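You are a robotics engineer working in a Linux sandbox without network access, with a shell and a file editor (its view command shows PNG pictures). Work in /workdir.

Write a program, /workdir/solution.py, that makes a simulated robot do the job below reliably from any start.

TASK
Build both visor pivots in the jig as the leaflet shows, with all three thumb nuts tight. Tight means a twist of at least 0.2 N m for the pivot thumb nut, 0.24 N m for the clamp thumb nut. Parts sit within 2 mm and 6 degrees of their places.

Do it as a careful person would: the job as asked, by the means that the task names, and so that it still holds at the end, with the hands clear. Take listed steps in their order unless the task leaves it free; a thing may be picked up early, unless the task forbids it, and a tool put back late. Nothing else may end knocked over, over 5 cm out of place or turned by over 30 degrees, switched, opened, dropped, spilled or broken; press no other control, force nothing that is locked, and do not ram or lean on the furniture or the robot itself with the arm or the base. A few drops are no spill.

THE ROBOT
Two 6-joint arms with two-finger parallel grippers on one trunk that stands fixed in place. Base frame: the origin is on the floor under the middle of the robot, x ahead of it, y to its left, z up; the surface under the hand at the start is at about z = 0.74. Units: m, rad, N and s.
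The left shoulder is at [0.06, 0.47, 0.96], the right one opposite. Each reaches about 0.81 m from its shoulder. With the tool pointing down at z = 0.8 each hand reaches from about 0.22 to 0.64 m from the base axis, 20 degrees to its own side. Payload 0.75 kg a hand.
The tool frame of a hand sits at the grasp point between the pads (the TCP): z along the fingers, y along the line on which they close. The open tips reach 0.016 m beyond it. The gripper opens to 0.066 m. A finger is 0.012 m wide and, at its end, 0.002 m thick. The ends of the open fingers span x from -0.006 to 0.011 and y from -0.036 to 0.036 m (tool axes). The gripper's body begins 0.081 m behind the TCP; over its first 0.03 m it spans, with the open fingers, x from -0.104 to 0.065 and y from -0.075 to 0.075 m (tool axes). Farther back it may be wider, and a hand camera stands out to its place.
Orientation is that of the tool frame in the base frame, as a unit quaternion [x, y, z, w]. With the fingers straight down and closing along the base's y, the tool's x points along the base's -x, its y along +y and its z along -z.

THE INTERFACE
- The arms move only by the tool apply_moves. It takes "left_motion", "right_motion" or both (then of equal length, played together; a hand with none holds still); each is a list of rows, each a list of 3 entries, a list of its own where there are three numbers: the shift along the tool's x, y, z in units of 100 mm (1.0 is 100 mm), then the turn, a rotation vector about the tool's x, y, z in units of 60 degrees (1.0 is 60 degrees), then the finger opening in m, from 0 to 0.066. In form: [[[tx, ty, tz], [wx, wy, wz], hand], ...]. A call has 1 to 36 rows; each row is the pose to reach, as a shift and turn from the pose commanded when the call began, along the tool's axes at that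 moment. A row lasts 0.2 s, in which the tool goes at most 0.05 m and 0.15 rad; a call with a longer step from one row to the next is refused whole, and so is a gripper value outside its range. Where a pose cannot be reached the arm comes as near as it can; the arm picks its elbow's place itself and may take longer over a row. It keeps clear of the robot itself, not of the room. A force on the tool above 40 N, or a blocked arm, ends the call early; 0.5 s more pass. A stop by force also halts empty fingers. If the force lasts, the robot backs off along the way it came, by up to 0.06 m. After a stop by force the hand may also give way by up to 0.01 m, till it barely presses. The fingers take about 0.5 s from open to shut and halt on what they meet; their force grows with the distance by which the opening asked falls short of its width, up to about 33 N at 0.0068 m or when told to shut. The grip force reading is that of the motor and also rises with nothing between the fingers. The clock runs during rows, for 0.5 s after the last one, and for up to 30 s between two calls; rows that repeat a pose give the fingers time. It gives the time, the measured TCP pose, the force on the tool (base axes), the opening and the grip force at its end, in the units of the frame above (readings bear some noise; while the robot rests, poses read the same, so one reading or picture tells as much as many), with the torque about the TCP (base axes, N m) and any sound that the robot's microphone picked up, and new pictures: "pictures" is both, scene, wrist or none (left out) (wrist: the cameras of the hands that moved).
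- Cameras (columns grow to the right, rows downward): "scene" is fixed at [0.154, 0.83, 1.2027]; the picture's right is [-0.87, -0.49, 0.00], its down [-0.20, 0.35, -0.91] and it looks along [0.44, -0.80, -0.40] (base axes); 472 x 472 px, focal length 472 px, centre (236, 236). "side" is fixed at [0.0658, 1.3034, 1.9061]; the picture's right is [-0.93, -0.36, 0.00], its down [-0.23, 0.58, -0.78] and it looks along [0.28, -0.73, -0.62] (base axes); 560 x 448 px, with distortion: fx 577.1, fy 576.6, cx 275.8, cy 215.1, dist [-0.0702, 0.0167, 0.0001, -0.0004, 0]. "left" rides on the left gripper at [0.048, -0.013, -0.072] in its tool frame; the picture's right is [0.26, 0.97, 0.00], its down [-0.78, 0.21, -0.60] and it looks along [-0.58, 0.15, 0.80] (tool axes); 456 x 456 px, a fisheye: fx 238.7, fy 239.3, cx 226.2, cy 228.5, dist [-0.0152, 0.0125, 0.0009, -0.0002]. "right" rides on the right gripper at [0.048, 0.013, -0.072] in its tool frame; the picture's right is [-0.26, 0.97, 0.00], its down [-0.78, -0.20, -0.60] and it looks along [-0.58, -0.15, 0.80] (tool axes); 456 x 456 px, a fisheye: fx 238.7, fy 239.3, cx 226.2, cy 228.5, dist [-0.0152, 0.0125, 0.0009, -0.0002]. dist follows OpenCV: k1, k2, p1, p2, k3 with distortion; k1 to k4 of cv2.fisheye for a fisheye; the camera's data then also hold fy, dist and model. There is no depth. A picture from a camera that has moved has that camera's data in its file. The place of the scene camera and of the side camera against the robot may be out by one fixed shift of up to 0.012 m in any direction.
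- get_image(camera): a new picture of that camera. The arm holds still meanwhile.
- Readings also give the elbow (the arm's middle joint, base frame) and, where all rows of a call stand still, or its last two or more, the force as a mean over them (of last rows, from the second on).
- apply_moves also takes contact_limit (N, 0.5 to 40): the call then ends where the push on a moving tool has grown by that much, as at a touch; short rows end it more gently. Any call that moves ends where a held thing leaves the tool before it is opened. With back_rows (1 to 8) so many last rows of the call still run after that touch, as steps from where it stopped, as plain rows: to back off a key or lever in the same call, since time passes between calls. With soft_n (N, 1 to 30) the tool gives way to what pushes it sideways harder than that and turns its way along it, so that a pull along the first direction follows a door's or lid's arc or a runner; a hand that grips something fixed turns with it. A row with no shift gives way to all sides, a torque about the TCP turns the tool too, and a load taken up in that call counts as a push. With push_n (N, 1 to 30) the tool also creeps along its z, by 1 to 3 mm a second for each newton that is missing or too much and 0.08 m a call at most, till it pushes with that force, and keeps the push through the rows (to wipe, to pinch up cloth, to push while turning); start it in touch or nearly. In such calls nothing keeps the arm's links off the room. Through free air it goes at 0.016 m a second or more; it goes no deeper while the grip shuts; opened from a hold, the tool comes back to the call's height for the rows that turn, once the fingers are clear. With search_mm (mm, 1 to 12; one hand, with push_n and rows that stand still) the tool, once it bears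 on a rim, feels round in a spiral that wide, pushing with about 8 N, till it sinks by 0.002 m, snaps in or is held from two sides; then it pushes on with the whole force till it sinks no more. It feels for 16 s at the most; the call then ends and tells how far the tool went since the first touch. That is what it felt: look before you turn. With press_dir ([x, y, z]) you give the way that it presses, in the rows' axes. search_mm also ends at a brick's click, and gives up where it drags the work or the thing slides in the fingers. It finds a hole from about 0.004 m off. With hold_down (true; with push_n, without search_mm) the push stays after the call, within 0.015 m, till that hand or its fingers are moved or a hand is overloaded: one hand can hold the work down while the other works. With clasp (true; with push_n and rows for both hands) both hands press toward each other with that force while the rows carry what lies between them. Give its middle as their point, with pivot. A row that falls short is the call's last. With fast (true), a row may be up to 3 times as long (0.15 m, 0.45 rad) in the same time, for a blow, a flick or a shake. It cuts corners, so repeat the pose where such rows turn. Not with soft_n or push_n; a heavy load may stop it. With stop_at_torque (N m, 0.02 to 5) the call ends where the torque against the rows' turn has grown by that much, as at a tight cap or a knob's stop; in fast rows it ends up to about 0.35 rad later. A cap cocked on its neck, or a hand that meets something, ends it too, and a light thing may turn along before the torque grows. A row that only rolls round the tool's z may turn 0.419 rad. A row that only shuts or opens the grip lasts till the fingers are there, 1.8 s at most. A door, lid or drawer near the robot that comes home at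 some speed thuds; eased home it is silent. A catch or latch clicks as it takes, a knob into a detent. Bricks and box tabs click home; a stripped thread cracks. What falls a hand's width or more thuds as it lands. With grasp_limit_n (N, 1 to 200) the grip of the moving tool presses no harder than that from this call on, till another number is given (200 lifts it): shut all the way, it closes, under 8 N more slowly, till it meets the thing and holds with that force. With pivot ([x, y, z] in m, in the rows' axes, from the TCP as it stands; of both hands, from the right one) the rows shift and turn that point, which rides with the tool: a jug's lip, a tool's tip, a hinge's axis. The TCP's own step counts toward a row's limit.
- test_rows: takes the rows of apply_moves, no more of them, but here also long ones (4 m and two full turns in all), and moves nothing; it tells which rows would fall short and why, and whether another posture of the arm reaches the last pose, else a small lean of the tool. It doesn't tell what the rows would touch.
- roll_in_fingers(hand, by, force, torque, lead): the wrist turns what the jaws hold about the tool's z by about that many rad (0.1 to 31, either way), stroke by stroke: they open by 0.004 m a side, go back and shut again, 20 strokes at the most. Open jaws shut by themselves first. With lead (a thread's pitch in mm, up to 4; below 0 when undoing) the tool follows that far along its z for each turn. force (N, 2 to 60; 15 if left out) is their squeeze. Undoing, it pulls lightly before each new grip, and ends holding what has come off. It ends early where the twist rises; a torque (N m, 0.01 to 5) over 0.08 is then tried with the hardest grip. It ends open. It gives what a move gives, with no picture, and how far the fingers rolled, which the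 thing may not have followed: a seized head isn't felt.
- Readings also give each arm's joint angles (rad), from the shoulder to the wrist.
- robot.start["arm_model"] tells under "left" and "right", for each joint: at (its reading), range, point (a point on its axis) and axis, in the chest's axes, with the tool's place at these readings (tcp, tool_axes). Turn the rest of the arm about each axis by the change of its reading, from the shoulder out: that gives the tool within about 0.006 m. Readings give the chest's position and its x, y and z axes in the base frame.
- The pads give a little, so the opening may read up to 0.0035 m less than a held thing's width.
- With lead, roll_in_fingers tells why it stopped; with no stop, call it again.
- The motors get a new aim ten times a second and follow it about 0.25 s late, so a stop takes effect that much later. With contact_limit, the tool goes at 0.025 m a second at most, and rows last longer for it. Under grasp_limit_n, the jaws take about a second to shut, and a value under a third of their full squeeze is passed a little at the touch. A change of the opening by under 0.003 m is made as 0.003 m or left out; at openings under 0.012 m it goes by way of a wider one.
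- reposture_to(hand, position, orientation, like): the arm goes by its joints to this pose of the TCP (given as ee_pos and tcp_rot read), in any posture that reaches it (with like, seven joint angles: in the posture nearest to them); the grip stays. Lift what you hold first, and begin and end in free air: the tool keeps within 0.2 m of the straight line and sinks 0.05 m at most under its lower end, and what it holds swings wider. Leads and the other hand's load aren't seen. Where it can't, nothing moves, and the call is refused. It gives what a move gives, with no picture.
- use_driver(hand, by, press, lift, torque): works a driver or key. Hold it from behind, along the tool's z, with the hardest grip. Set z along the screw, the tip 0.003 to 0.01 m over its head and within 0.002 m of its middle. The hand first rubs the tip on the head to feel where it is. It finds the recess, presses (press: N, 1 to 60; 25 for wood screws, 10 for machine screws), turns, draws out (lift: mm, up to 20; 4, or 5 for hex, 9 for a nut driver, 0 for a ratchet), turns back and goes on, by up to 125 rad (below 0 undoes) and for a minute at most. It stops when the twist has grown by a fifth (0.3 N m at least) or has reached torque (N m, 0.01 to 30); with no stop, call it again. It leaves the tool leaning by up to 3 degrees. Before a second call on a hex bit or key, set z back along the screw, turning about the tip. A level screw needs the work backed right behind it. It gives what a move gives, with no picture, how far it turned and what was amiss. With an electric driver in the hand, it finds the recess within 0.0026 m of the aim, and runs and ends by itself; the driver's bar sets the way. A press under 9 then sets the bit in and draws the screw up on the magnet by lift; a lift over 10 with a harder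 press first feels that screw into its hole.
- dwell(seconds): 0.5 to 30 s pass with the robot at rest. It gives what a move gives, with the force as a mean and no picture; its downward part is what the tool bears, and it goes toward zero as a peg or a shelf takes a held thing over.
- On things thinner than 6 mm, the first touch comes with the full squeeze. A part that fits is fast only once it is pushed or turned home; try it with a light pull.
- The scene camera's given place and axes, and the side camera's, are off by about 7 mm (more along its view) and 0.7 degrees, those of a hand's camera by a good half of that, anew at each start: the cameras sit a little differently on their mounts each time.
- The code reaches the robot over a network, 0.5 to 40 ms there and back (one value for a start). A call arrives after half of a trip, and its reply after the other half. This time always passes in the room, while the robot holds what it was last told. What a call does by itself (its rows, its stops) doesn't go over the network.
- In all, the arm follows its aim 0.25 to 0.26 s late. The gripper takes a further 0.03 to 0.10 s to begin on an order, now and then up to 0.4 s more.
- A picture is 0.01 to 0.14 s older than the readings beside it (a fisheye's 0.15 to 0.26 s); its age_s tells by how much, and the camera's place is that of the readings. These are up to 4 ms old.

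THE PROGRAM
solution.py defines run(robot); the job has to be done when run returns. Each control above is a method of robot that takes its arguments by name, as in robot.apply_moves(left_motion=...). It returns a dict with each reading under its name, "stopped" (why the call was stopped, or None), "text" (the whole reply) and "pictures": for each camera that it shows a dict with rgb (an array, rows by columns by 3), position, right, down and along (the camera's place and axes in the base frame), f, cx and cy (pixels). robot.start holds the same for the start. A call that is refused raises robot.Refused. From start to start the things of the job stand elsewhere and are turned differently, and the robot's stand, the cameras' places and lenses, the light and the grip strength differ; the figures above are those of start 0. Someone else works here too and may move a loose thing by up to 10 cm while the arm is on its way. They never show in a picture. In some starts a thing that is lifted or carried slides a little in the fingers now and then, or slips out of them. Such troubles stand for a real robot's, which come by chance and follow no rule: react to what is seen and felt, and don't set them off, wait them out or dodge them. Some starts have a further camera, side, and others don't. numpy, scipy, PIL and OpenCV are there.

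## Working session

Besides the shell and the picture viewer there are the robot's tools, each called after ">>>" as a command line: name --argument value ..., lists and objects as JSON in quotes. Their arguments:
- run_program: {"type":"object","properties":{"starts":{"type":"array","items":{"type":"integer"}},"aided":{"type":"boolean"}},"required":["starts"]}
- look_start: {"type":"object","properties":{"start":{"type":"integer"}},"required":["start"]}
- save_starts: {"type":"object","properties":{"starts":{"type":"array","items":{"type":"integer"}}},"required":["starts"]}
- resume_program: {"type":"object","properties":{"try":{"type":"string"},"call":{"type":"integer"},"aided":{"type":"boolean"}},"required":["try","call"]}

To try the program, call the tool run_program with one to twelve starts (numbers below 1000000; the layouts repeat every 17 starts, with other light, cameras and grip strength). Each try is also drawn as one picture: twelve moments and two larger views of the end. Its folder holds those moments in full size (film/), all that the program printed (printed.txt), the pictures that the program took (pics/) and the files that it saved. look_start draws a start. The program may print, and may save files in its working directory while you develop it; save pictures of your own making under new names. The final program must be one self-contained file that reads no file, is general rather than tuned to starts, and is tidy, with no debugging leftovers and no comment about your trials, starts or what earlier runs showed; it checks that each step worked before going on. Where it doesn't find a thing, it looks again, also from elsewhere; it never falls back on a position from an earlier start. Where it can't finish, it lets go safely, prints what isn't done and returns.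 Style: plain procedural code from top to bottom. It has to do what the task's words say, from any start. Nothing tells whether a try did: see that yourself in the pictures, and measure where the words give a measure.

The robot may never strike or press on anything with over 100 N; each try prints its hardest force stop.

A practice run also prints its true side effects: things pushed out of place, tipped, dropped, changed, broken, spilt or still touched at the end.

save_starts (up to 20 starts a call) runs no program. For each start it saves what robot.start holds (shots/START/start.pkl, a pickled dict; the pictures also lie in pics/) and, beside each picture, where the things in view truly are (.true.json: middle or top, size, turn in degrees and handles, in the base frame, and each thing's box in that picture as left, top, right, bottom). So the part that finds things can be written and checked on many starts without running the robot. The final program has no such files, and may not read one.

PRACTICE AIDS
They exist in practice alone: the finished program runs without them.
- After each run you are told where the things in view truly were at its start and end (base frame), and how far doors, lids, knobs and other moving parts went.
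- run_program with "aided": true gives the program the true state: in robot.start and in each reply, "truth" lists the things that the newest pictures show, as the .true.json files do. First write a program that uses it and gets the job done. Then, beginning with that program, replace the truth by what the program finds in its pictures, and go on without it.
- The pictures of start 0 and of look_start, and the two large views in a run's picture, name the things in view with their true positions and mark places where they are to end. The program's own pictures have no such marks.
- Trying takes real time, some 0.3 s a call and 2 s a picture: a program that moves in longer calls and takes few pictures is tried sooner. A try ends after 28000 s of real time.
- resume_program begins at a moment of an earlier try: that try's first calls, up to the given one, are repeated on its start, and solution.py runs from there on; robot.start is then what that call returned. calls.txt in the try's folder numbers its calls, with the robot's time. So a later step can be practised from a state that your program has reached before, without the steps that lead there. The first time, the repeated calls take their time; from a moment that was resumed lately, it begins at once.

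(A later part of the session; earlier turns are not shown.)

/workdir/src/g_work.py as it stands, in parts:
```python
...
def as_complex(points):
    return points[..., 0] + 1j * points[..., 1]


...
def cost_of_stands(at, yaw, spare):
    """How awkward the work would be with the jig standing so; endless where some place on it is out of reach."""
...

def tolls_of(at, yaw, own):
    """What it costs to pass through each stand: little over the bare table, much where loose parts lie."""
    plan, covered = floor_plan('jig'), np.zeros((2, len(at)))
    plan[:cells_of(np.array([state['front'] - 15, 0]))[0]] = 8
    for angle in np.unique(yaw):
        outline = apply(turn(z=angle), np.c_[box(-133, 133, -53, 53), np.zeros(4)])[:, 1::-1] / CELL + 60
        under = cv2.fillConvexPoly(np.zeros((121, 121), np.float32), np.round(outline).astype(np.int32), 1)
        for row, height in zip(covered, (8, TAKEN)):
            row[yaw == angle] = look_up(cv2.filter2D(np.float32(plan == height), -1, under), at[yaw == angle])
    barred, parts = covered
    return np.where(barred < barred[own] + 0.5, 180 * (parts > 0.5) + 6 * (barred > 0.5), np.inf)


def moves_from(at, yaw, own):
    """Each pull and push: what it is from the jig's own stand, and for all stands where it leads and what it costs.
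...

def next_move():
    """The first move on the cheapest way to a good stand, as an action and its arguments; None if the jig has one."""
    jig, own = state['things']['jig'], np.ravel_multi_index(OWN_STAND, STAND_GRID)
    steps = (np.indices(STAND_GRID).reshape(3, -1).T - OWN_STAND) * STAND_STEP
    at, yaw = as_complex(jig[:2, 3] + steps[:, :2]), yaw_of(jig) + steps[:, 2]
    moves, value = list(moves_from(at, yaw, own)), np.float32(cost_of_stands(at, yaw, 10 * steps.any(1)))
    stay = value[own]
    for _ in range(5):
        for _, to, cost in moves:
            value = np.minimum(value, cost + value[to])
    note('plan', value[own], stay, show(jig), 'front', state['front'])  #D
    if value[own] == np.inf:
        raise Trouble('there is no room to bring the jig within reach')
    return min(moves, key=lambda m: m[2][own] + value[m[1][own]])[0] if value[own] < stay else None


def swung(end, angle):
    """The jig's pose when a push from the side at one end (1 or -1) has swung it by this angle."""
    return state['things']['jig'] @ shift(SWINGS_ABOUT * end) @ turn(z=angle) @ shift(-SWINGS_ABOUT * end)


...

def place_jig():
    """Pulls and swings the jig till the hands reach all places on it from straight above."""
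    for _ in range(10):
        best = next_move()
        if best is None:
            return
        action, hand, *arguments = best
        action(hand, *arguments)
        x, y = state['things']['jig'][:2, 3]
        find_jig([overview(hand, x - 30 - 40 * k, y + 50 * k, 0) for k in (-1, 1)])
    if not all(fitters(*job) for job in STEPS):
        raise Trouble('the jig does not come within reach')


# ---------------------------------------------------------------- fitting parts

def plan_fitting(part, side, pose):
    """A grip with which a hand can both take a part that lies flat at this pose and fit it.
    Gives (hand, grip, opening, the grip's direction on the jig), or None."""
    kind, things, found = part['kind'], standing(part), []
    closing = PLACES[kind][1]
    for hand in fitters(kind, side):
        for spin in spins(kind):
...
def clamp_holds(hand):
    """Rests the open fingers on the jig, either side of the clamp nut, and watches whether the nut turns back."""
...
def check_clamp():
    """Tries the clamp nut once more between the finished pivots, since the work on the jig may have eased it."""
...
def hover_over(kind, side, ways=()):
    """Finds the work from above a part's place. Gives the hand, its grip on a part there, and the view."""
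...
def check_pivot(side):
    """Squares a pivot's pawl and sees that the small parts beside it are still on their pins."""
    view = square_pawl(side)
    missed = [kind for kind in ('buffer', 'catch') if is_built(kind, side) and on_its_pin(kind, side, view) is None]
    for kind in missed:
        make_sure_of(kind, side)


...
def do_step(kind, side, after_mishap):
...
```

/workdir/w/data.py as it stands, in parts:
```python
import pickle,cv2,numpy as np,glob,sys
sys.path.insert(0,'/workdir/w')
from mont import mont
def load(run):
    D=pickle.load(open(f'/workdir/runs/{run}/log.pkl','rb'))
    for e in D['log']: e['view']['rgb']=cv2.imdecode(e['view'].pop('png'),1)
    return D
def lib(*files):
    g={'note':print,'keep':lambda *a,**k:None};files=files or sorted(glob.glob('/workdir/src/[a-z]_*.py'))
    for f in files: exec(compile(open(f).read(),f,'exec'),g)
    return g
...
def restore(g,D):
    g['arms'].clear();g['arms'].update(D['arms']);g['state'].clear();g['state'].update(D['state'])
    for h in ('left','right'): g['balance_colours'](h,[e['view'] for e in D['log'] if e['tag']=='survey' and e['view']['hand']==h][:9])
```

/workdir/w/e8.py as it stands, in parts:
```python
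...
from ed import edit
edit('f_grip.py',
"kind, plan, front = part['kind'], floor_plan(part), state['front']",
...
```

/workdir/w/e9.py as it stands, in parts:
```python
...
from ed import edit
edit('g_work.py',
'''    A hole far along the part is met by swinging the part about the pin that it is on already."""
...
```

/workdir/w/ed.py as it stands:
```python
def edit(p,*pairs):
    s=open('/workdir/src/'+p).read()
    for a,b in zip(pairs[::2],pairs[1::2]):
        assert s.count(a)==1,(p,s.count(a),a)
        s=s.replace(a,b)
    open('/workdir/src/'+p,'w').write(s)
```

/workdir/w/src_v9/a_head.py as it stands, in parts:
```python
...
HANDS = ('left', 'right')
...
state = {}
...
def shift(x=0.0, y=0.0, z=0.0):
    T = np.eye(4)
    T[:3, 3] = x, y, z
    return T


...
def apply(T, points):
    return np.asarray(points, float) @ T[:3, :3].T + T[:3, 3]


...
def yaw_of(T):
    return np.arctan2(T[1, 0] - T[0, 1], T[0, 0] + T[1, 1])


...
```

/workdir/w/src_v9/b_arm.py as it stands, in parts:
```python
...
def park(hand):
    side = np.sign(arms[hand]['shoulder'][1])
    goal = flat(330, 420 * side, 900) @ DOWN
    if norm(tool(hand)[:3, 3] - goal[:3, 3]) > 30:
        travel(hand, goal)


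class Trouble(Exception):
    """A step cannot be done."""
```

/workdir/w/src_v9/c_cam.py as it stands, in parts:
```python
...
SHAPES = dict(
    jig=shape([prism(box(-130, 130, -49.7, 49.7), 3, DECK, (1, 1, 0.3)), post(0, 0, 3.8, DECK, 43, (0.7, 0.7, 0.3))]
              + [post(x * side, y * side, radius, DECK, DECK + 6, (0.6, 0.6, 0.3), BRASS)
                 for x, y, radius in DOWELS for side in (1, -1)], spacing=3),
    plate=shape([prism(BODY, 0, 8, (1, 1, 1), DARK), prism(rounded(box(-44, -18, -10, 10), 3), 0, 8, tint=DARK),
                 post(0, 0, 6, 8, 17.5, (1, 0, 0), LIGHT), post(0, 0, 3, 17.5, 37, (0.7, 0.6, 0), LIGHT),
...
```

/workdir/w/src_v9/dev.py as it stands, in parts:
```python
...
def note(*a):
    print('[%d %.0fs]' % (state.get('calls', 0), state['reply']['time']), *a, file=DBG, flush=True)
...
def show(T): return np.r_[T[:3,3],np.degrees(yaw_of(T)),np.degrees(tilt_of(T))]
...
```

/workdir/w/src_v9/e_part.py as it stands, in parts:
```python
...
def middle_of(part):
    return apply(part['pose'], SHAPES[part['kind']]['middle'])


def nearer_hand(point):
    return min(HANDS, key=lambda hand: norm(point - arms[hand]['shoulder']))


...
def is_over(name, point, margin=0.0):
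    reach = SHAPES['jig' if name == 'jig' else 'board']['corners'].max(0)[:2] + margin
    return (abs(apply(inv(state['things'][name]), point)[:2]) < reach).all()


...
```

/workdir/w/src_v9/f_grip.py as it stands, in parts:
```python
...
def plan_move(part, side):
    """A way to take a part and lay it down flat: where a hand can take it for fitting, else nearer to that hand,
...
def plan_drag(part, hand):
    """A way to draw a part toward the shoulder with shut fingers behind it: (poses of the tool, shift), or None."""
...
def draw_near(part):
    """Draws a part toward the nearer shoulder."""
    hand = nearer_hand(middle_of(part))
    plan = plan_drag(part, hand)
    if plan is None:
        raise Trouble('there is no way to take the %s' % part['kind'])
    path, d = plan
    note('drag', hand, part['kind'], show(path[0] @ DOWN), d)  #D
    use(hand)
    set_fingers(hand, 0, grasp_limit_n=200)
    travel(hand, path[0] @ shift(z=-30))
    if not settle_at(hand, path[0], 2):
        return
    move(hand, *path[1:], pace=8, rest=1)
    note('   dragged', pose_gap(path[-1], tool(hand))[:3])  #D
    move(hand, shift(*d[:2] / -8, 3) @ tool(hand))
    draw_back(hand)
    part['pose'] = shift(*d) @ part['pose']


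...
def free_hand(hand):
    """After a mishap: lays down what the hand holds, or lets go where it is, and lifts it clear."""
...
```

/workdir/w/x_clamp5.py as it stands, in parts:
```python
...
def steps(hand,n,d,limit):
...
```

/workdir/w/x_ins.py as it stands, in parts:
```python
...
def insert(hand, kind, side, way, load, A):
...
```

```bash
cd /workdir; for r in runs/03[234]_*; do s=${r##*start}; echo -n "$(basename $r) L$((s%17)) moves=$(grep -cE '\] (pull|push) ' $r/dbg.txt) "; grep MISHAP $r/dbg.txt | sed 's/.*MISHAP//' | cut -c1-48 | tr '\n' ';' | cut -c1-260; echo; done
```

```text
032_start109 L7 moves=8 
032_start77 L9 moves=0 
032_start80 L12 moves=0  the clamp is not where it seemed to be; the cover has tipped in the fingers;

032_start82 L14 moves=1  the plate slipped out of the fingers; the plate slipped out of the fingers; the wheel has tipped in the fingers;

032_start83 L15 moves=1  the plate is not where it seemed to be;

032_start84 L16 moves=3  the nut is not on its stud; the nut cannot be taken; the nut is not where it seemed to be; the nut is not where it seemed to be;

032_start86 L1 moves=2  the plate slipped out of the fingers; the plate cannot be taken; the plate cannot be taken; the plate slipped out of the fingers;

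032_start87 L2 moves=0  the plate slipped out of the fingers; the pawl is not where it seemed to be;

032_start88 L3 moves=2  the wheel is not where it seemed to be;

032_start91 L6 moves=2  the nut does not go onto its pin;

032_start93 L8 moves=3 
032_start98 L13 moves=1  the buffer is not where it seemed to be;

033_start100 L15 moves=1  the plate slipped out of the fingers;

033_start101 L16 moves=2  the buffer does not go down on its pin; the buffer is not where it seemed to be;

033_start102 L0 moves=5  the plate is not where it seemed to be;

033_start103 L1 moves=2 
033_start105 L3 moves=3 
033_start106 L4 moves=6 
033_start107 L5 moves=4 
033_start94 L9 moves=0  the nut is not where it seemed to be;

033_start95 L10 moves=1  the pawl is not where it seemed to be; the cover has tipped in the fingers;

033_start96 L11 moves=2  the clamp is not where it seemed to be;

033_start97 L12 moves=0  the pawl is not where it seemed to be;

033_start99 L14 moves=1  the plate slipped out of the fingers;

034_start104 L2 moves=0 
034_start108 L6 moves=3 
034_start110 L8 moves=4 
034_start112 L10 moves=1  the cover has tipped in the fingers; the cover is not where it seemed to be; the cover slipped out of the fingers;

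034_start114 L12 moves=0  the buffer does not go onto its pin;

034_start115 L13 moves=1  the pawl is not where it seemed to be;

034_start117 L15 moves=1  the cover is not where it seemed to be;

034_start118 L16 moves=2  the plate slipped out of the fingers; the plate slipped out of the fingers;

034_start119 L0 moves=5  the plate slipped out of the fingers; the plate is not where it seemed to be; there is no way to take the buffer; there is no way to take the buffer; there is no way to take the buffer; there is no way to take the buffer; there is no way to take the buffer; t

034_start120 L1 moves=1 
034_start123 L4 moves=11  the jig does not come within reach;

034_start126 L7 moves=8  the plate slipped out of the fingers;
```

```bash
cd /workdir; export OMP_NUM_THREADS=1 OPENBLAS_NUM_THREADS=1; cat w/ed.py; cat w/resume.py; cat src/dev.py; python w/dbg.py 034_start119 560 700 'twist|stroke|unscrewed|sunk|nudge|work|placed|arrive|again|in hand|poise|found|next|board' | cut -c1-170 | head -40
```

```text
def edit(p,*pairs):
    s=open('/workdir/src/'+p).read()
    for a,b in zip(pairs[::2],pairs[1::2]):
        assert s.count(a)==1,(p,s.count(a),a)
        s=s.replace(a,b)
    open('/workdir/src/'+p,'w').write(s)
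"""python w/resume.py RUN extra.py : builds a solution.py that restores arms/state from a run and then runs extra's run()"""
import sys,pickle,base64,glob,subprocess
D=pickle.load(open(f'runs/{sys.argv[1]}/log.pkl','rb'))
snap=D['snaps'][int(sys.argv[3])] if len(sys.argv)>3 else pickle.dumps((D['arms'],D['state']))
import os
if os.environ.get('CAL'):
    a,s=pickle.loads(snap);er,th,fr=pickle.load(open(f'runs/{sys.argv[1]}/cal.pkl','rb'))
    for h in er:a[h].update(er[h])
    s['things'].update(left=th['left'],right=th['right']);snap=pickle.dumps((a,s))
open('w/_snap.py','w').write('''
import pickle, base64
def restore(robot):
    a, s = pickle.loads(base64.b64decode(%r))
    arms.update(a); state.update(s); state.update(robot=robot, reply=robot.start)
    for h in HANDS: arms[h]['command'] = None
''' % base64.b64encode(snap)+open(sys.argv[2]).read())
subprocess.run(['python','build.py','dev']+sorted(glob.glob('src/[a-z]_*.py'))+['w/_snap.py'])


import pickle, time, traceback
LOG = []; TRUTH = {}; MOVES = []; SNAPS = {}
DBG = open('dbg.txt', 'w')
np.set_printoptions(suppress=True, precision=1, linewidth=220)
def note(*a):
    print('[%d %.0fs]' % (state.get('calls', 0), state['reply']['time']), *a, file=DBG, flush=True)
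_call = call
def call(control, **arguments):
    state['calls'] = state.get('calls', 0) + 1
    r = _call(control, **arguments)
    extra = [l for l in r['text'].split('\n') if not l.startswith(('left_', 'right_', 'time', 'chest', 'left joints', 'right joints', 'stops so far'))]
    if extra or r['stopped']: note('  >', control, extra)
    for t in r.get('truth') or []: pass
    return r
def keep(tag, view, **more):
    v = {k: view[k] for k in ('hand', 'q', 'gap', 'lens')}
    v['png'] = cv2.imencode('.png', view['rgb'])[1]
    LOG.append(dict(tag=tag, view=v, call=state['calls'], truth=state['reply'].get('truth'), **more))
_run = run
def run(robot):
    try:
        _run(robot)
    except Exception:
        traceback.print_exc(file=DBG); traceback.print_exc(limit=-2)
    s = dict(robot.start); s['pictures'] = {k: v for k, v in s['pictures'].items() if k in HANDS}
    pickle.dump(dict(start=s, log=LOG, moves=MOVES, snaps=SNAPS, arms=arms, state={k: v for k, v in state.items() if k not in ('robot', 'reply', 'views')}), open('log.pkl', 'wb'))
    DBG.flush()
NAMES={'back plate':'plate','ratchet wheel':'wheel','pawl':'pawl','buffer':'buffer','release catch':'catch','pivot cover':'cover','pivot thumb nut':'nut','clamp thumb nut':'clamp'}
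OFF=dict(plate=8,cover=18,pawl=-13.3,catch=20)
def show(T): return np.r_[T[:3,3],np.degrees(yaw_of(T)),np.degrees(tilt_of(T))]
def true_pose(t): return flat(t['centre'][0]*1e3,t['centre'][1]*1e3,t['foot_top_z'][0]*1e3,np.radians(t['yaw']))@shift(-OFF.get(NAMES.get(t['name']),0))
def true_parts():
    J=[true_pose(t) for t in TRUTH.values() if t['name']=='pivot jig'][0];d=state['things']['jig'][:3,3]-J[:3,3];out=[]
    for t in list(TRUTH.values())[::-1]:
        if t['name'] in NAMES and not any(p['kind']==NAMES[t['name']] and norm(p['pose'][:3,3]-true_pose(t)[:3,3])<110 for p in out):
            out.append(dict(kind=NAMES[t['name']],pose=shift(*d)@true_pose(t),flat=True))
    return out
def report(kind,side):
    L=state['reply'].get('truth') or [];J=[t for t in L if t['name']=='pivot jig']
    if not J: return
    J=true_pose(J[0])
    if abs(wrap(yaw_of(J)-yaw_of(state['things']['jig'])))>1.5: J=J@turn(z=np.pi)
    c=[(unstep(inv(J@place_of(kind,side))@true_pose(t))*[1,1,1,57.3,57.3,57.3],t['tilt']) for t in L if NAMES.get(t['name'])==kind]
    if c: note('TRUE',kind,side,*min(c,key=lambda d:norm(d[0][:3])))
def snap(label):
    SNAPS[state['calls']] = pickle.dumps((arms, {k: v for k, v in state.items() if k not in ('robot', 'reply', 'views')})); note('=====', label)
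560 1152s examine pawl [572.1 238.2 748 -134.4 0] [745.5 0.8] True 0.87
564 take left pawl [-0.1 0.4 0 -0.1 0 -0.5] 0.81
572 hover [0 -0.1 14.7 13.5 -17.3 2]
577 p8.0 aim[0 0] miss[-0.6 0.4 0.5] tilt[-0 -30] Fz5.8
582 p8.0 aim[0.6 0] miss[1 0.4 -3.7] tilt[1 -4] Fz3.6
583 home [0.7 0.4 1.1 0.7 -3.7 0.4] F [-2.1 3.6 6.3]
587 1199s ===== ('buffer', 0)
590 1207s examine buffer [355.9 334 740 0 0] [739.1 2.3] True 0.84
593 take left buffer [0.7 0 0 0 0 -0] 0.88
600 hover [1.4 1 15.6 -24.3 -26.9 -1571.4]
607 p8.0 aim[0 0] miss[0.4 0.3 -6] tilt[-7 -10] Fz3.9
608 home [0 0.3 0.4 -7.5 -9 -1571] F [2.6 -3.8 9.5]
612 1239s ===== ('buffer', 1)
617 1254s examine buffer [435 -172.1 740 0 0] [739.9 2.7] True 0.75
617 1254s MISHAP there is no way to take the buffer
641 jig at [415 -35 740 111.7 0]
641 1330s ===== ('buffer', 1)
645 1350s examine buffer [434.8 -170.9 740 0 0] [739.8 10.4] True 0.74
645 1350s MISHAP there is no way to take the buffer
669 jig at [415 -35 740 111.7 0]
669 1426s ===== ('buffer', 1)
673 1450s examine buffer [435 -171.9 740 0 0] [739.2 0.8] True 0.73
673 1450s MISHAP there is no way to take the buffer
697 jig at [415 -35 740 111.8 0]
697 1527s ===== ('buffer', 1)
```

```bash
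cd /workdir; cat src/e_part.py; grep -n "def is_over" -A8 src/*.py; grep -n "def box" -A5 src/*.py
```

```text
# ---------------------------------------------------------------- loose parts

def middle_of(part):
    return apply(part['pose'], SHAPES[part['kind']]['middle'])


def nearer_hand(point):
    return min(HANDS, key=lambda hand: norm(point - arms[hand]['shoulder']))


def lowest(kind, T):
    return apply(T, SHAPES[kind]['corners'])[:, 2].min()


def is_over(name, point, margin=0.0):
    reach = SHAPES['jig' if name == 'jig' else 'board']['corners'].max(0)[:2] + margin
    return (abs(apply(inv(state['things'][name]), point)[:2]) < reach).all()


def levels_at(point):
    """The heights at which a part may lie there."""
    if is_over('jig', point, 5):
        return TABLE + DECK + np.array([0, 9, 19 + 7 * (len(state['built']) > 11), -DECK] if state['built'] else [0])
    return [TABLE + 8 * any(is_over(hand, point) for hand in HANDS)]


def viewpoint(hand, point, distance, bearing, slant):
    """A pose from which the camera sees a point past the fingertips, looking by slant toward the bearing."""
    out = point - arms[hand]['shoulder']
    best = (1, -1, 2) if point[0] > state['front'] + 270 else (0, 1)
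    for quarters, ahead in [(best, 0)] + [((0, 1, -1, 2), ahead) for ahead in (0, 0.2, 0.4, 0.6)]:
        for lean, quarter in product(np.arange(0, 1.1, 0.06), quarters):
            T = shift(*point) @ turn(y=ahead) @ turn(z=np.arctan2(out[1], out[0])) @ turn(y=-lean) \
                @ turn(slant * np.sin(bearing), -slant * np.cos(bearing)) @ turn(z=quarter * np.pi / 2) @ DOWN \
                @ turn(y=0.2) @ shift(-36, 0, -distance)
            if stretch(hand, T) < REACH - 6 and T[2, 3] > TABLE + 68 and clear_of_trunk(T) \
                    and posture(hand, T) is not None:
                return T
    raise Trouble('the %s hand cannot look at %s' % (hand, point.round()))


def in_colour(kind, view):
    """A view that tells which of its pixels have a part's colour, and keeps only the edges at these."""
    _, red, yellow = colours_of(prepare(view)['sharp'] * arms[view['hand']]['balance'])
    if kind in HUES:
        own = (np.hypot(red, yellow) > 0.3) & (abs(wrap(np.arctan2(yellow, red) - np.radians(HUES[kind]))) < 0.3)
    else:
        own = np.hypot(red, yellow) < 0.45
    return dict(view, own=own, grain=view['grain'] * cv2.dilate(np.float32(own), np.ones((9, 9)))[..., None])


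def colour_share(kind, T, view):
    """How much of a part at this pose has its colour in such a view."""
    pixels = project(view, apply(inv(camera(view)) @ T, SHAPES[kind]['corners']))
    inside = cv2.fillConvexPoly(np.zeros(view['own'].shape, np.uint8), cv2.convexHull(np.int32(pixels.round())), 1)
    inside = view['own'][(inside > 0) & view['free']]
    return inside.sum() / (len(inside) + 1)


def fit_in_colour(kind, T, views, spread, **options):
    """A fit whose score is lowered where the colour is not the part's."""
    result = fit(kind, T, views, spread, **options)
    result['share'] = min(colour_share(kind, result['pose'], view) for view in views)  #D
    result['score'] *= min(1, min(colour_share(kind, result['pose'], view) for view in views) / 0.5)
    return result


def attitudes(kind, any_way):
    """The ways in which a part may be turned: flat, or else also leaning on an edge, on its side or upside down."""
    yaws = [0] if SHAPES[kind].get('round') else np.radians(np.arange(0, 360, 10))
    if not any_way:
        return [turn(z=yaw) for yaw in yaws]
    if SHAPES[kind].get('round'):
        leans = [turn(z=a) @ turn(x=b) for a in np.radians(np.arange(0, 360, 30)) for b in (0.25, 0.5, 0.75)]
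        return leans + [turn(z=a) @ turn(x=np.pi / 2) for a in np.radians(np.arange(0, 180, 15))]
    leans = [turn(y=0.3), turn(y=-0.3)]
    if SHAPES[kind]['size'] < 35:
        leans += [turn(x=a) for a in (0.6, -0.6, np.pi / 2)] + [turn(y=0.6), turn(y=-0.6)]
    else:
        leans += [turn(x=0.35), turn(x=-0.35)]
    if kind == 'catch':
        leans += [turn(x=-np.pi / 2), turn(x=np.pi) @ turn(y=-0.18)]
    return [turn(z=yaw) @ lean for yaw in yaws for lean in leans]


def guesses(kind, point, level, turns, views, radius):
    """The few poses near a point that match two views best."""
    middle, found = SHAPES[kind]['middle'], []
    eyes = [camera(view)[:3, 3] for view in views]
    starts = [shift(*point[:2], level - lowest(kind, R @ shift(*-middle))) @ R @ shift(*-middle) for R in turns]
    for first, T in slide(kind, starts, views[0], radius, blur=1 + radius / 25)[:10]:
        for size in (1, 0.5) if SHAPES[kind]['size'] > 25 else ():
            nudges = np.r_[np.zeros((1, 3)), np.eye(3), -np.eye(3)] * [0.16, 0.12, 0.06] * size
            first, T = slide(kind, [T @ shift(*middle) @ turn(*d) @ shift(*-middle) for d in nudges], views[0], 4,
                             blur=1 + size)[0]
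        second, U = slide(kind, [T], views[1], 18, blur=1.5)[0]
        a, b = (unit(apply(pose, middle) - eye) for pose, eye in zip((T, U), eyes))
        along = np.linalg.lstsq(np.transpose([a, -b]), eyes[1] - eyes[0], rcond=None)[0]
        miss = norm(eyes[0] + a * along[0] - eyes[1] - b * along[1])
        found.append((first + second / (1 + (miss / 4) ** 2),
                      shift(*eyes[0] + a * along[0] - apply(T, middle)) @ T))
    return [T for _, T in sorted(found, key=lambda pair: -pair[0])[:5]]


def measure(kind, point, views, radius):
    """The pose of a part near a point, and whether it lies flat."""
    spread = [6, 6, 6, 0.3, 0.3, 0.001 if SHAPES[kind].get('round') else 0.3]
    views, results = [in_colour(kind, view) for view in views], []
    for any_way in (False, True):
        results += [fit_in_colour(kind, T, views, spread, reaches=(4, 3, 2, 2, 1.5)) for level in levels_at(point)
                    for T in guesses(kind, point, level, attitudes(kind, any_way), views, radius)]
        best = max(results, key=lambda r: r['score'] - 0.12 * (tilt_of(r['pose']) > 2))
        best['flat'] = tilt_of(best['pose']) < 0.02 + 2.2 / SHAPES[kind]['size']
        if best['flat'] and best['score'] > 0.68:
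            break
    T, middle = best['pose'], SHAPES[kind]['middle']
    best['raw'] = T  #D
    if best['flat']:
        T = flat(*apply(T, middle), yaw_of(T)) @ shift(*-middle)
    if lowest(kind, T) < TABLE + 14 or not is_over('jig', apply(T, middle), SHAPES[kind]['size']):
        corners = apply(T, SHAPES[kind]['corners'])
        T = shift(z=max(TABLE + 8 * any(is_over(hand, p, -2.5) for hand in HANDS) - p[2] for p in corners)) @ T
    return dict(best, pose=T)


def examine(part):
    """Takes a close look at a loose part from two sides, and from two more if that doesn't show it."""
    point = middle_of(part)
    hand = nearer_hand(point)
    use(hand)
    arms[hand]['opening'] = OPEN
    for bearings in ((1.3, -1.3), (-2.3, 0.7)):
        views = [look_from(hand, viewpoint(hand, point, 70, bearing, 0.3)) for bearing in bearings]
        result = measure(part['kind'], point, views, 30)
        for view in views:  #D
            keep('examine', view, kind=part['kind'], pose=result['pose'], point=point)  #D
        note('examine', part['kind'], show(result['pose']), show(result['raw'])[[2, 4]], result['flat'], round(result['score'], 2))  #D
        built = [state['things']['jig'] @ T for kind, T in state['built'] if kind == part['kind']]
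        if result['score'] > 0.52 and all(norm((result['pose'] - T)[:3, 3]) > 9 for T in built):
            return part.update(pose=result['pose'], flat=result['flat'])
    state['mistaken'].append(part)
    raise Trouble('the %s is not where it seemed to be' % part['kind'])
src/e_part.py:17:def is_over(name, point, margin=0.0):
src/e_part.py-18-    reach = SHAPES['jig' if name == 'jig' else 'board']['corners'].max(0)[:2] + margin
src/e_part.py-19-    return (abs(apply(inv(state['things'][name]), point)[:2]) < reach).all()
src/e_part.py-20-
src/e_part.py-21-
src/e_part.py-22-def levels_at(point):
src/e_part.py-23-    """The heights at which a part may lie there."""
src/e_part.py-24-    if is_over('jig', point, 5):
src/e_part.py-25-        return TABLE + DECK + np.array([0, 9, 19 + 7 * (len(state['built']) > 11), -DECK] if state['built'] else [0])
src/c_cam.py:10:def box(x0, x1, y0, y1):
src/c_cam.py-11-    return np.array([[x1, y1], [x0, y1], [x0, y0], [x1, y0]], float)
src/c_cam.py-12-
src/c_cam.py-13-
src/c_cam.py-14-def rounded(corners, radius):
src/c_cam.py-15-    corners, points = np.array(corners, float), []
```

```bash
cd /workdir; export OMP_NUM_THREADS=1 OPENBLAS_NUM_THREADS=1; cat > /tmp/e1.py <<'EOF'
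import sys;sys.path.insert(0,'/workdir/w')
from ed import edit
edit('f_grip.py',
'''    """Draws a part toward the nearer shoulder."""
    hand = nearer_hand(middle_of(part))
    plan = plan_drag(part, hand)
    if plan is None:
        raise Trouble('there is no way to take the %s' % part['kind'])
''','''    """Draws a part toward the nearer shoulder. With no way to do so, makes room beside it."""
    hand = nearer_hand(middle_of(part))
    plan = plan_drag(part, hand)
    if plan is None:
        return make_room(part)
''')
edit('g_work.py',
'''def tolls_of(at, yaw, own):''','''def hemming(at, yaw, part):
    """By how much the jig, standing so, leaves too little room for the fingers beside a loose part."""
    corners = (as_complex(apply(part['pose'], SHAPES[part['kind']]['corners']))[:, None] - at) * np.exp(-1j * yaw)
    return (18 - np.hypot((abs(corners.real) - 130).clip(0), (abs(corners.imag) - 50).clip(0)).min(0)).clip(0)


def tolls_of(at, yaw, own):''',
'''def next_move():
    """The first move on the cheapest way to a good stand, as an action and its arguments; None if the jig has one."""
''','''def next_move(hemmed=()):
    """The first move on the cheapest way to a good stand, clear of the parts that the jig hems in, as an action and
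    its arguments; None if the jig has such a stand."""
''',
'''    moves, value = list(moves_from(at, yaw, own)), np.float32(cost_of_stands(at, yaw, 10 * steps.any(1)))
    stay = value[own]
''','''    value = np.float32(cost_of_stands(at, yaw, 10 * steps.any(1)) + sum(70 * hemming(at, yaw, part) for part in hemmed))
    moves, stay = list(moves_from(at, yaw, own)), value[own]
''',
'''def place_jig():
    """Pulls and swings the jig till the hands reach all places on it from straight above."""
    for _ in range(10):
        best = next_move()
''','''def place_jig(hemmed=()):
    """Pulls and swings the jig till the hands reach all places on it from straight above."""
    for _ in range(13):
        best = next_move(hemmed)
''',
'''        raise Trouble('the jig does not come within reach')
''','''        raise Trouble('the jig does not come within reach')


def make_room(part):
    """Moves the jig away from a loose part that it hems in."""
    jig = state['things']['jig']
    if is_over('jig', middle_of(part)) or not hemming(as_complex(jig[:2, 3]), yaw_of(jig), part).any() \\
            or next_move([part]) is None:
        raise Trouble('there is no way to take the %s' % part['kind'])
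    place_jig([part])
''')
EOF
python /tmp/e1.py; cat > w/t_hem.py <<'EOF'
import sys,time;sys.path.insert(0,'w')
from data import *
import os;os.chdir('/tmp')
g=lib(*sorted(glob.glob('/workdir/src/[a-z]_*.py')),'/workdir/src/dev.py');G=type('G',(),g);g['note']=lambda *a:print(*a)
D=load('034_start119');restore(g,D)
part=[p for p in G.state['loose'] if p['kind']=='buffer'][0];th=G.state['things']
print(G.show(part['pose']),G.show(th['jig']),G.show(th['right']),G.show(th['left']))
print(G.hemming(G.as_complex(th['jig'][:2,3]),G.yaw_of(th['jig']),part))
for k in range(6):
    p=G.next_move([part])
    if not p: break
    print(p[0].__name__,p[1:])
    th['jig']=G.shift(*p[2])@th['jig'] if p[0] is G.pull_jig else G.swung(p[2],p[3])
print(G.show(th['jig']),G.plan_fitting(part,1,part['pose']) is not None,G.plan_move(part,1) is not None,G.plan_drag(part,'right') is not None)
EOF
python w/t_hem.py
```

```text
[ 434.8 -172.   740.     0.     0. ] [413.2 -32.9 739.8 111.8   0.2] [ 499.6 -301.4  740.     0.4    0. ] [507.3 307.3 740.    1.7   0. ]
[17.2]
plan 200.13805 1202.8893 [413.2 -32.9 739.8 111.8   0.2] front 292.5
pull_jig ('left', array([-21.8,  55.9,   0. ]))
plan 25.0 25.0 [391.3  22.9 739.8 111.8   0.2] front 292.5
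[391.3  22.9 739.8 111.8   0.2] True True False
```

```bash
cd /workdir; ls -t w/*.py | head -30; grep -l "restore(robot)" w/*.py; sed -n 608,620p runs/034_start119/calls.txt | cut -c1-150; cat build.py
```

```text
w/t_hem.py
w/t_phase2.py
w/t_phase.py
w/t_pawl2.py
w/t_pawl.py
w/t_nutz.py
w/t_knurl.py
w/t_ray.py
w/t_plan.py
w/t_hand.py
w/t_nh.py
w/t1.py
w/t_plan6.py
w/t_vp.py
w/t_reg.py
w/e9.py
w/t_re.py
w/e8.py
w/t_share.py
w/data.py
w/e7.py
w/t_first.py
w/t_peck2.py
w/t_ov.py
w/t_peck.py
w/t_home.py
w/t_all.py
w/t_sq.py
w/t_hist.py
w/e4.py
w/_snap.py
w/resume.py
w/x_clamp.py
w/x_clamp2.py
w/x_clamp3.py
w/x_clamp4.py
w/x_clamp5.py
w/x_clamp6.py
w/x_creep.py
w/x_cyc.py
w/x_ins.py
w/x_nut.py
w/x_pull.py
w/x_push.py
w/x_stair.py
608 1234.0 s apply_moves
609 1234.8 s apply_moves
610 1235.9 s apply_moves
611 1237.5 s apply_moves
612 1238.9 s apply_moves
613 1242.2 s apply_moves
614 1245.2 s apply_moves
615 1250.5 s apply_moves
616 1251.2 s apply_moves
617 1254.2 s apply_moves
618 1285.1 s apply_moves
619 1286.7 s apply_moves
620 1289.1 s apply_moves
"""python build.py final|dev [files...]"""
import sys,re,glob
mode=sys.argv[1]
files=sys.argv[2:] or sorted(glob.glob('src/[a-z]_*.py'))
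text=''.join(open(f).read() for f in files)
if mode=='final': text=''.join(l for l in text.splitlines(True) if not l.rstrip().endswith('#D'))
else: text+=open('src/dev.py').read()
open('solution.py','w').write(text);compile(text,'solution.py','exec');print(len(text.splitlines()),'lines')
```

```bash
cd /workdir; export OMP_NUM_THREADS=1 OPENBLAS_NUM_THREADS=1; grep -n MISHAP runs/034_start112/dbg.txt runs/034_start114/dbg.txt | cut -c1-150
```

```text
runs/034_start112/dbg.txt:586:[898 1751s] MISHAP the cover has tipped in the fingers
runs/034_start112/dbg.txt:647:[978 1935s] MISHAP the cover is not where it seemed to be
runs/034_start112/dbg.txt:675:[1014 2026s] MISHAP the cover slipped out of the fingers
runs/034_start114/dbg.txt:394:[542 1038s] MISHAP the buffer does not go onto its pin
```

```bash
cd /workdir; export OMP_NUM_THREADS=1 OPENBLAS_NUM_THREADS=1; python w/dbg.py 034_start112 868 1050 'found|next|board|again|arrive' | cut -c1-170; echo; python w/dbg.py 034_start114 462 600 'found|next|board|again|arrive|poise|sunk' | cut -c1-170
```

```text
869 1694s examine cover [509.5 246.6 740 30.8 0] [741.5 0.3] True 0.84
873 take left cover [0.1 0.6 1.6 -0.2 -1.9 -1.2] 0.82
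880 SLID [-2.3 0.1 -2.3 -1.3 120 1.5] 0.8769291766912243 0.36205100958591835 {i[1.4 0.3 0.5 | 0 -6 -8] .83}
880 hover [-2.9 0.6 26.2 -9.3 126.5 4.7] {i[-2.3 0.1 -2.3 | -1 120 2] .88} {w .7}
881 poise [-0.1 -0.3] 1.8 [2.6 8.4 -0.4 0.1 2.7 0.7] Fz 2.1
882 sunk [-0.6 0.5 -3.1] Fz 1.7
884 p19.0 aim[-0.4 -0.2] miss[-0.7 0.4 -3.7] tilt[9 7] Fz3.2 {i .9} {w .72}
886 poise [-0.5 0.9] 4.2 [1.6 1.2 6.9 0.2 -1.5 1.5] Fz 2.6
887 sunk [-0.7 0 -2.8] Fz 4.4
889 SLID [0.6 0 0.1 -0.8 -79.5 -0.7] 0.8672133363091674 0.6495648609632202
889 p6.0 aim[0 0] miss[-0.2 0.2 0.1] tilt[-2 -76] Fz5.2 {i[0.6 0 0.1 | -1 -80 -1] .87} {w .71}
890 poise [-0.2 0.2] 13.5 [1.3 -17.7 7.5 2 -2.9 0.8] Fz 12.6
891 sunk [5.1 -2.8 12.3] Fz 21.7
892 swept [6.3 -3.3 11.2] Fz 21.8
893 SLID [-2.9 0 -1.4 12.9 173.6 2.2] 0.567116836750327 0.26415946934814055
893 p6.0 aim[0 -0.4] miss[3 -2.9 0.5] tilt[3 151] Fz21.4 {i[-2.9 0 -1.4 | 13 174 2] .57} {w .7}
894 poise [1 -0.8] 9.0 [0.6 -12.1 0.8 4.2 -2 1] Fz 9.1
895 poise [0.5 -0.3] 9.0 [2.4 -16 0.9 -1.8 -0.1 2.9] Fz 12.6
896 sunk [4 -2.6 8.9] Fz 20.9
897 swept [5.3 -2.7 8.8] Fz 20.3
898 SLID [-0.1 0.1 5.2 1.5 184.7 -0.6] 0.8349949222202381 0.3237895722282494
898 1751s MISHAP the cover has tipped in the fingers {i[-0.1 0.1 5.2 | 2 185 -1] .83} {w .69}
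924 jig at [395 127.5 740 170.8 0]
924 1807s ===== ('cover', 1) {w[0.5 2.5 -0.6 | -5 4 -9] .69}
927 placed cover [0 0.1 -1 -2 7.2 -17.4] 0.0 {w[0.6 -1.5 1.5 | 6 -5 10] .69}
928 placed pawl [-0.3 0.1 1.4 2.1 -5 11.1] 0.8 {w .69}
928 placed buffer [-0.4 -0.1 1.6 3.3 -10 0] 0.82
928 placed catch [0 -0.2 0.2 -6.1 12.3 15] 0.73
930 1837s examine cover [471.4 220.6 740 75.4 0] [740.8 0.1] True 0.84
934 take left cover [-0.5 0.1 1.4 -5.1 -4.4 -3.4] 0.82
942 hover [0.1 0.4 28.9 7.4 6 -2.5] {i .81} {i .86} {w[-0.2 0.2 -1.4 | 4 5 0] .69}
943 poise [0.6 0.1] -2.2 [1.2 0.8 1.9 -0.4 -1.8 2.9] Fz 2.9
944 poise [0.3 0.6] -1.5 [1.4 3.9 2.9 -3 -1.5 -1.4] Fz 3.3
945 sunk [-0.8 0.5 -3.4] Fz 3.3
946 p19.0 aim[-0.4 -0.2] miss[-0.7 0.7 -4.9] tilt[0 -8] Fz3.7 {i .87} {w[0.3 -0.2 1.4 | -4 -6 -4] .71}
948 poise [0 0.8] 0.5 [-0.2 2.4 3.8 0.6 -0.4 -1.4] Fz 3.7
949 sunk [-0.3 0.6 -3.1] Fz 3.0
951 p6.0 aim[0 0] miss[-0.5 -0.3 -5.2] tilt[-4 -7] Fz3.8 {i .85} {w .7}
952 home [-0.4 0.3 0.3 -3.7 -6.4 -14.1] F [-6 5.4 5.7]
956 placed cover [-0.1 0.3 0.2 -7.7 0.1 -13.1] 0.87 {w .73}
956 1878s ===== ('cover', 0)
957 placed pawl [0.3 0.4 0.3 0.5 7.9 10.3] 0.77 {w .72}
957 placed buffer [0 0.2 0.2 -6.4 5.6 0] 0.8
957 placed catch [0.1 -0.1 0 7.4 -4.4 1.4] 0.74
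961 1897s examine cover [574.5 -188.2 748 -159.1 0] [748 0.1] True 0.83
961 1897s lay aside right cover grip [22 0 18.6 180 0] to [318.5 24.5 759.6 0 0]
964 take right cover [-0.1 -0.2 0 0 -0.1 -2.2] 0.78
976 1929s examine cover [343.3 25.7 740 -179.4 0] [740.9 0.2] True 0.33 {i .76}
978 1935s examine cover [328.2 31.9 749.3 -0.9 16.5] [751.3 16.5] False 0.15
978 1935s MISHAP the cover is not where it seemed to be
1001 jig at [395 125 740 170.1 0]
1001 1983s ===== ('cover', 0) {w[1.5 -1.2 1.1 | -9 2 3] .68}
1004 placed cover [0.2 0 0.5 -1 3.3 2.5] 0.0 {w .73}
1005 placed pawl [0.3 0.5 0.4 2.4 7.1 16.4] 0.78 {w .7}
1005 placed buffer [0 0.2 0.5 -5 0.6 0] 0.73
1005 placed catch [0.1 -0.2 -0.1 4.4 -6 4] 0.71
1007 2013s examine cover [396.1 31.9 740 -179.8 0] [741 0.4] True 0.89
1010 take left cover [0.2 -0.6 1.4 1.5 -1.6 -3.6] 0.9
1014 > apply_moves ['stopped in row 5 (left hand): the held thing left the tool; the commanded pose is now the meas {i .87}
1014 2026s MISHAP the cover slipped out of the fingers
1036 jig at [395 127.5 740 170.1 0]
1036 2069s ===== ('cover', 0) {w[1 1.5 0.4 | -9 4 4] .69}
1039 placed cover [0.2 0.1 1.3 -1.9 1.2 14.4] 0.0 {w .74}
1040 placed pawl [0.3 0.4 0.4 2.9 4.2 12.2] 0.8 {w .71}
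1040 placed buffer [0 0.3 0.6 -6 1.9 0] 0.74
1040 placed catch [0 -0.1 0.1 6.9 -5.9 1.2] 0.73
1042 2100s examine cover [344.6 5 740 40.7 0] [741 0.1] True 0.88
1045 take left cover [0.5 -0.2 1.2 3 2.1 -3.6] 0.83

465 893s examine buffer [289.6 250.4 740 0 0] [742.6 2.2] True 0.9
465 893s lay aside left buffer grip [4 0 19 0 0] to [301 43.2 760 0 0]
468 take left buffer [0.5 0.1 0 0 0 -0] 0.81
477 916s examine buffer [296.7 43.7 740 0 0] [741.8 0.5] True 0.88 {i .72}
481 take right buffer [0.9 -1.1 0 0 0 0] 0.77
490 hover [-0.9 -0.5 11.8 19.1 -0.6 1567] {i .71} {i .81} {w .71}
493 p8.0 aim[0 0] miss[0 -0.1 -0.1] tilt[14 -14] Fz7.7 {i .85} {w .67}
498 p8.0 aim[0.2 0.8] miss[1.4 0.7 0.3] tilt[1 -6] Fz5.5 {i .82} {w .7}
501 p8.0 aim[-0.2 -0.8] miss[0 -0.9 0.4] tilt[-0 -3] Fz6.6 {i .83} {w .67}
505 p8.0 aim[0.2 0.8] miss[0.7 0.8 0.6] tilt[3 -1] Fz7.4 {i .84} {w .68}
509 p8.0 aim[-0.2 0.6] miss[0.3 0.9 0.7] tilt[-2 -3] Fz10.1 {i .84} {w .69}
513 p8.0 aim[-0.6 -0.8] miss[1.2 -0.3 1] tilt[2 -5] Fz6.8 {i .86} {w .67}
516 p8.0 aim[-0.8 -0.8] miss[0.3 -0.6 1] tilt[-1 -5] Fz7 {i .83} {w .68}
521 p8.0 aim[-0.8 -1] miss[-0.7 -0.2 1] tilt[-2 -2] Fz9.9 {i .87} {w .67}
524 p8.0 aim[-0.6 -1.6] miss[0 -1 -0.1] tilt[0 2] Fz5.1 {i .87} {w .65}
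530 p8.0 aim[-0.8 -1.6] miss[-0.4 -0.9 1.4] tilt[0 -4] Fz8.7 {i .86} {w .68}
533 p8.0 aim[-0.4 1] miss[0.5 1.5 1.6] tilt[-3 1] Fz6.2 {i .88} {w .69}
536 p8.0 aim[-0.6 0.8] miss[0.2 1.6 1.6] tilt[1 -6] Fz7.4 {i .88} {w .68}
542 p8.0 aim[-0.6 0.6] miss[-0.2 1.6 1.7] tilt[1 -4] Fz8.8 {i .84} {w .68}
542 1038s MISHAP the buffer does not go onto its pin
569 jig at [425 -140 740 174.2 0]
569 1092s ===== ('buffer', 1) {w[3.2 -2.6 1.8 | 1 -3 5] .75}
570 placed buffer [0 0 -0.8 1.8 0.8 0] 0.0 {w[-0.9 -1.1 -0.8 | -6 3 0] .68}
571 placed pawl [0.3 0.2 0.8 4.2 6.9 -8.5] 0.81 {w .74}
573 1110s examine buffer [439.8 -52.4 740 0 0] [741.4 2] True 0.85
576 take right buffer [0.4 0.1 0 0 0 -0] 0.78
582 hover [-0.5 1 17 22 -18.4 1568.8] {i .74} {i[0.1 0.1 0.3 | -1 -30 -0] .85} {w .68}
586 p8.0 aim[0 0] miss[-0.5 -0.4 -1.5] tilt[14 -14] Fz5.2 {i .87} {w .67}
590 p8.0 aim[0.2 0.8] miss[-0.2 0 -6.7] tilt[8 7] Fz1.7 {i .82} {w .65}
591 home [-0.5 0.1 0.8 8.7 8.4 1566.9] F [-3.8 -3.3 3.4]
595 placed buffer [-0.3 -0.3 0.4 6.9 -4 -0] 0.74 {w .71}
595 1143s ===== ('catch', 1)
597 1150s examine catch [385.9 -441.4 748 -5.9 0] [747.9 0.3] True 0.79
600 take right catch [-0.1 -0.1 0 -0.1 0.1 0.6] 0.74
```

```bash
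cd /workdir; export OMP_NUM_THREADS=1 OPENBLAS_NUM_THREADS=1; cat > w/x_hem.py <<'EOF'

def run(robot):
    restore(robot)
    try:
        do_step('buffer', 1, False)
        check_pivot(0)
        hand, _, _ = hover_over('clamp', 0)
        note('holds', clamp_holds(hand))
        check_clamp()
    except Trouble as t:
        note('MISHAP', t); print(t)
    for h in HANDS:
        free_hand(h); park(h)
EOF
python w/resume.py 034_start119 w/x_hem.py 612
```

```text
2299 lines
```

>>> resume_program --try "034_start119" --call 612

```text
start 119: the program ran to its end; ended at 1415 s after 76 calls; force stops 0; side effects: none; picture: runs/035_start119/film.png
truly, at the start (base frame, m): pivot jig middle [0.505, -0.012, 0.761], turned -24.0 degrees; back plate middle [0.421, 0.226, 0.766], turned 151.0 degrees; ratchet wheel middle [0.538, 0.171, 0.749], turned 94.0 degrees; pawl middle [0.606, 0.204, 0.752], turned -171.0 degrees; buffer middle [0.353, 0.33, 0.744], turned -162.0 degrees; release catch middle [0.475, 0.405, 0.756], turned -106.0 degrees; pivot cover middle [0.591, 0.415, 0.752], turned 154.0 degrees; back plate middle [0.415, -0.255, 0.766], turned -88.0 degrees; ratchet wheel middle [0.508, -0.212, 0.752], turned 160.0 degrees; pawl middle [0.623, -0.327, 0.75], turned -1.0 degrees; buffer middle [0.428, -0.169, 0.744], turned 65.0 degrees; release catch middle [0.342, -0.415, 0.748], turned 85.0 degrees; pivot cover middle [0.601, -0.22, 0.752], turned -154.0 degrees; pivot thumb nut middle [0.574, 0.302, 0.753], turned 87.0 degrees; pivot thumb nut middle [0.541, -0.316, 0.753], turned 155.0 degrees; clamp thumb nut middle [0.453, -0.396, 0.756], turned -89.0 degrees
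truly, at the end (base frame, m): pivot jig middle [0.39, -0.012, 0.761], turned -67.0 degrees; back plate middle [0.366, 0.044, 0.778], turned 113.0 degrees; ratchet wheel middle [0.539, 0.169, 0.749], turned 91.0 degrees; pawl middle [0.341, 0.062, 0.772], turned 112.0 degrees; buffer middle [0.355, 0.065, 0.772], turned -109.0 degrees; release catch middle [0.477, 0.404, 0.756], turned -105.0 degrees; pivot cover middle [0.593, 0.414, 0.752], turned 154.0 degrees; back plate middle [0.413, -0.07, 0.778], turned -67.0 degrees; ratchet wheel middle [0.508, -0.212, 0.752], turned 160.0 degrees; pawl middle [0.439, -0.088, 0.772], turned -70.0 degrees; buffer middle [0.424, -0.091, 0.772], turned 0.0 degrees; release catch middle [0.342, -0.415, 0.748], turned 85.0 degrees; pivot cover middle [0.601, -0.22, 0.752], turned -154.0 degrees; pivot thumb nut middle [0.576, 0.301, 0.753], turned 87.0 degrees; pivot thumb nut middle [0.541, -0.316, 0.753], turned 155.0 degrees; clamp thumb nut middle [0.39, -0.012, 0.775], turned 135.0 degrees
```

```bash
cd /workdir; export OMP_NUM_THREADS=1 OPENBLAS_NUM_THREADS=1; python w/dbg.py 035_start119 0 1050 'found|next|board|again|poise|sunk' | cut -c1-170; cat runs/035_start119/printed.txt
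```

```text
616 placed pawl [-0.2 0.1 1.1 3.2 -4.3 -14.3] 0.72 {w[-1.2 -0.9 -3.1 | 6 -5 2] .68}
619 1255s examine buffer [434.7 -171.2 740 0 0] [739.4 6.7] True 0.76
619 plan 270.79303 1260.0 [413.4 -33.5 739.1 111.8 0.3] front 295.0
619 plan 270.79303 1260.0 [413.4 -33.5 739.1 111.8 0.3] front 295.0
621 1291s pull left [411.2 -32.3 776.5] [-20.7 29.5 0] 0.16 {w[2.2 1.7 0.4 | -2 -5 7] .74}
622 arrive [-2.7 4.2 -6] Fz 3.0
626 1299s pulled [-18 25.3 7.8] 30.599999999999998
631 jig at [395 0 740 112.2 0]
631 plan 7.0904937 7.0904937 [394.1 -8.6 741.9 113.1 0.5] front 295.0 {w[-7.7 4.1 1.9 | 8 0 15] .72}
635 1323s examine buffer [435.7 -171.5 740 0 0] [740.5 1] True 0.83
638 take right buffer [-0.4 0.2 0 0 0 0] 0.76
639 arrive [0.6 0.5 1.6] Fz 2.9
647 hover [0.2 -2.8 19 -13.1 16.9 1565.3] {i .72} {i .7} {w[-0.4 -1.1 -1.3 | -13 -0 2] .69}
650 p8.0 aim[0 0] miss[0.4 -0.9 -4.6] tilt[12 -10] Fz3.5 {i .8} {w .68}
651 home [0.1 -0.5 2.1 10.9 -8.4 1569.8] F [-10.6 -9.6 8.5]
655 placed buffer [0 -0.3 0.6 8.8 -0.5 -0] 0.75 {w .74}
657 placed pawl [0.1 0 0.7 -7.2 3 28.4] 0.84 {w .76}
657 placed buffer [0.1 0.1 0.9 -3.1 4.8 -0] 0.83
662 arrive [-0.9 -0.6 -0.6] Fz 2.6 {w .73}
667 WATCH -0.61 Fz 9.0 [-1.3 -0.7 -2.1] {w[0.5 0 2 | -7 -3 0] .73}
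668 holds False
672 arrive [-1.2 1.2 -1.7] Fz 2.7 {w[-1.8 0.6 -3.6 | 1 1 -0] .68}
675 twist 1.72 0.27 0.23 30.8
676 twist 1.77 0.23 0.17 30.8
677 twist 1.82 0.06 0.07 30.4
678 twist 1.87 0.17 0.19 30.1
679 twist 1.92 0.29 0.23 30.1
680 twist 1.97 0.28 0.33 30.1
681 twist 2.02 0.37 0.4 30.1
682 twist 2.07 0.48 0.48 30.4
```

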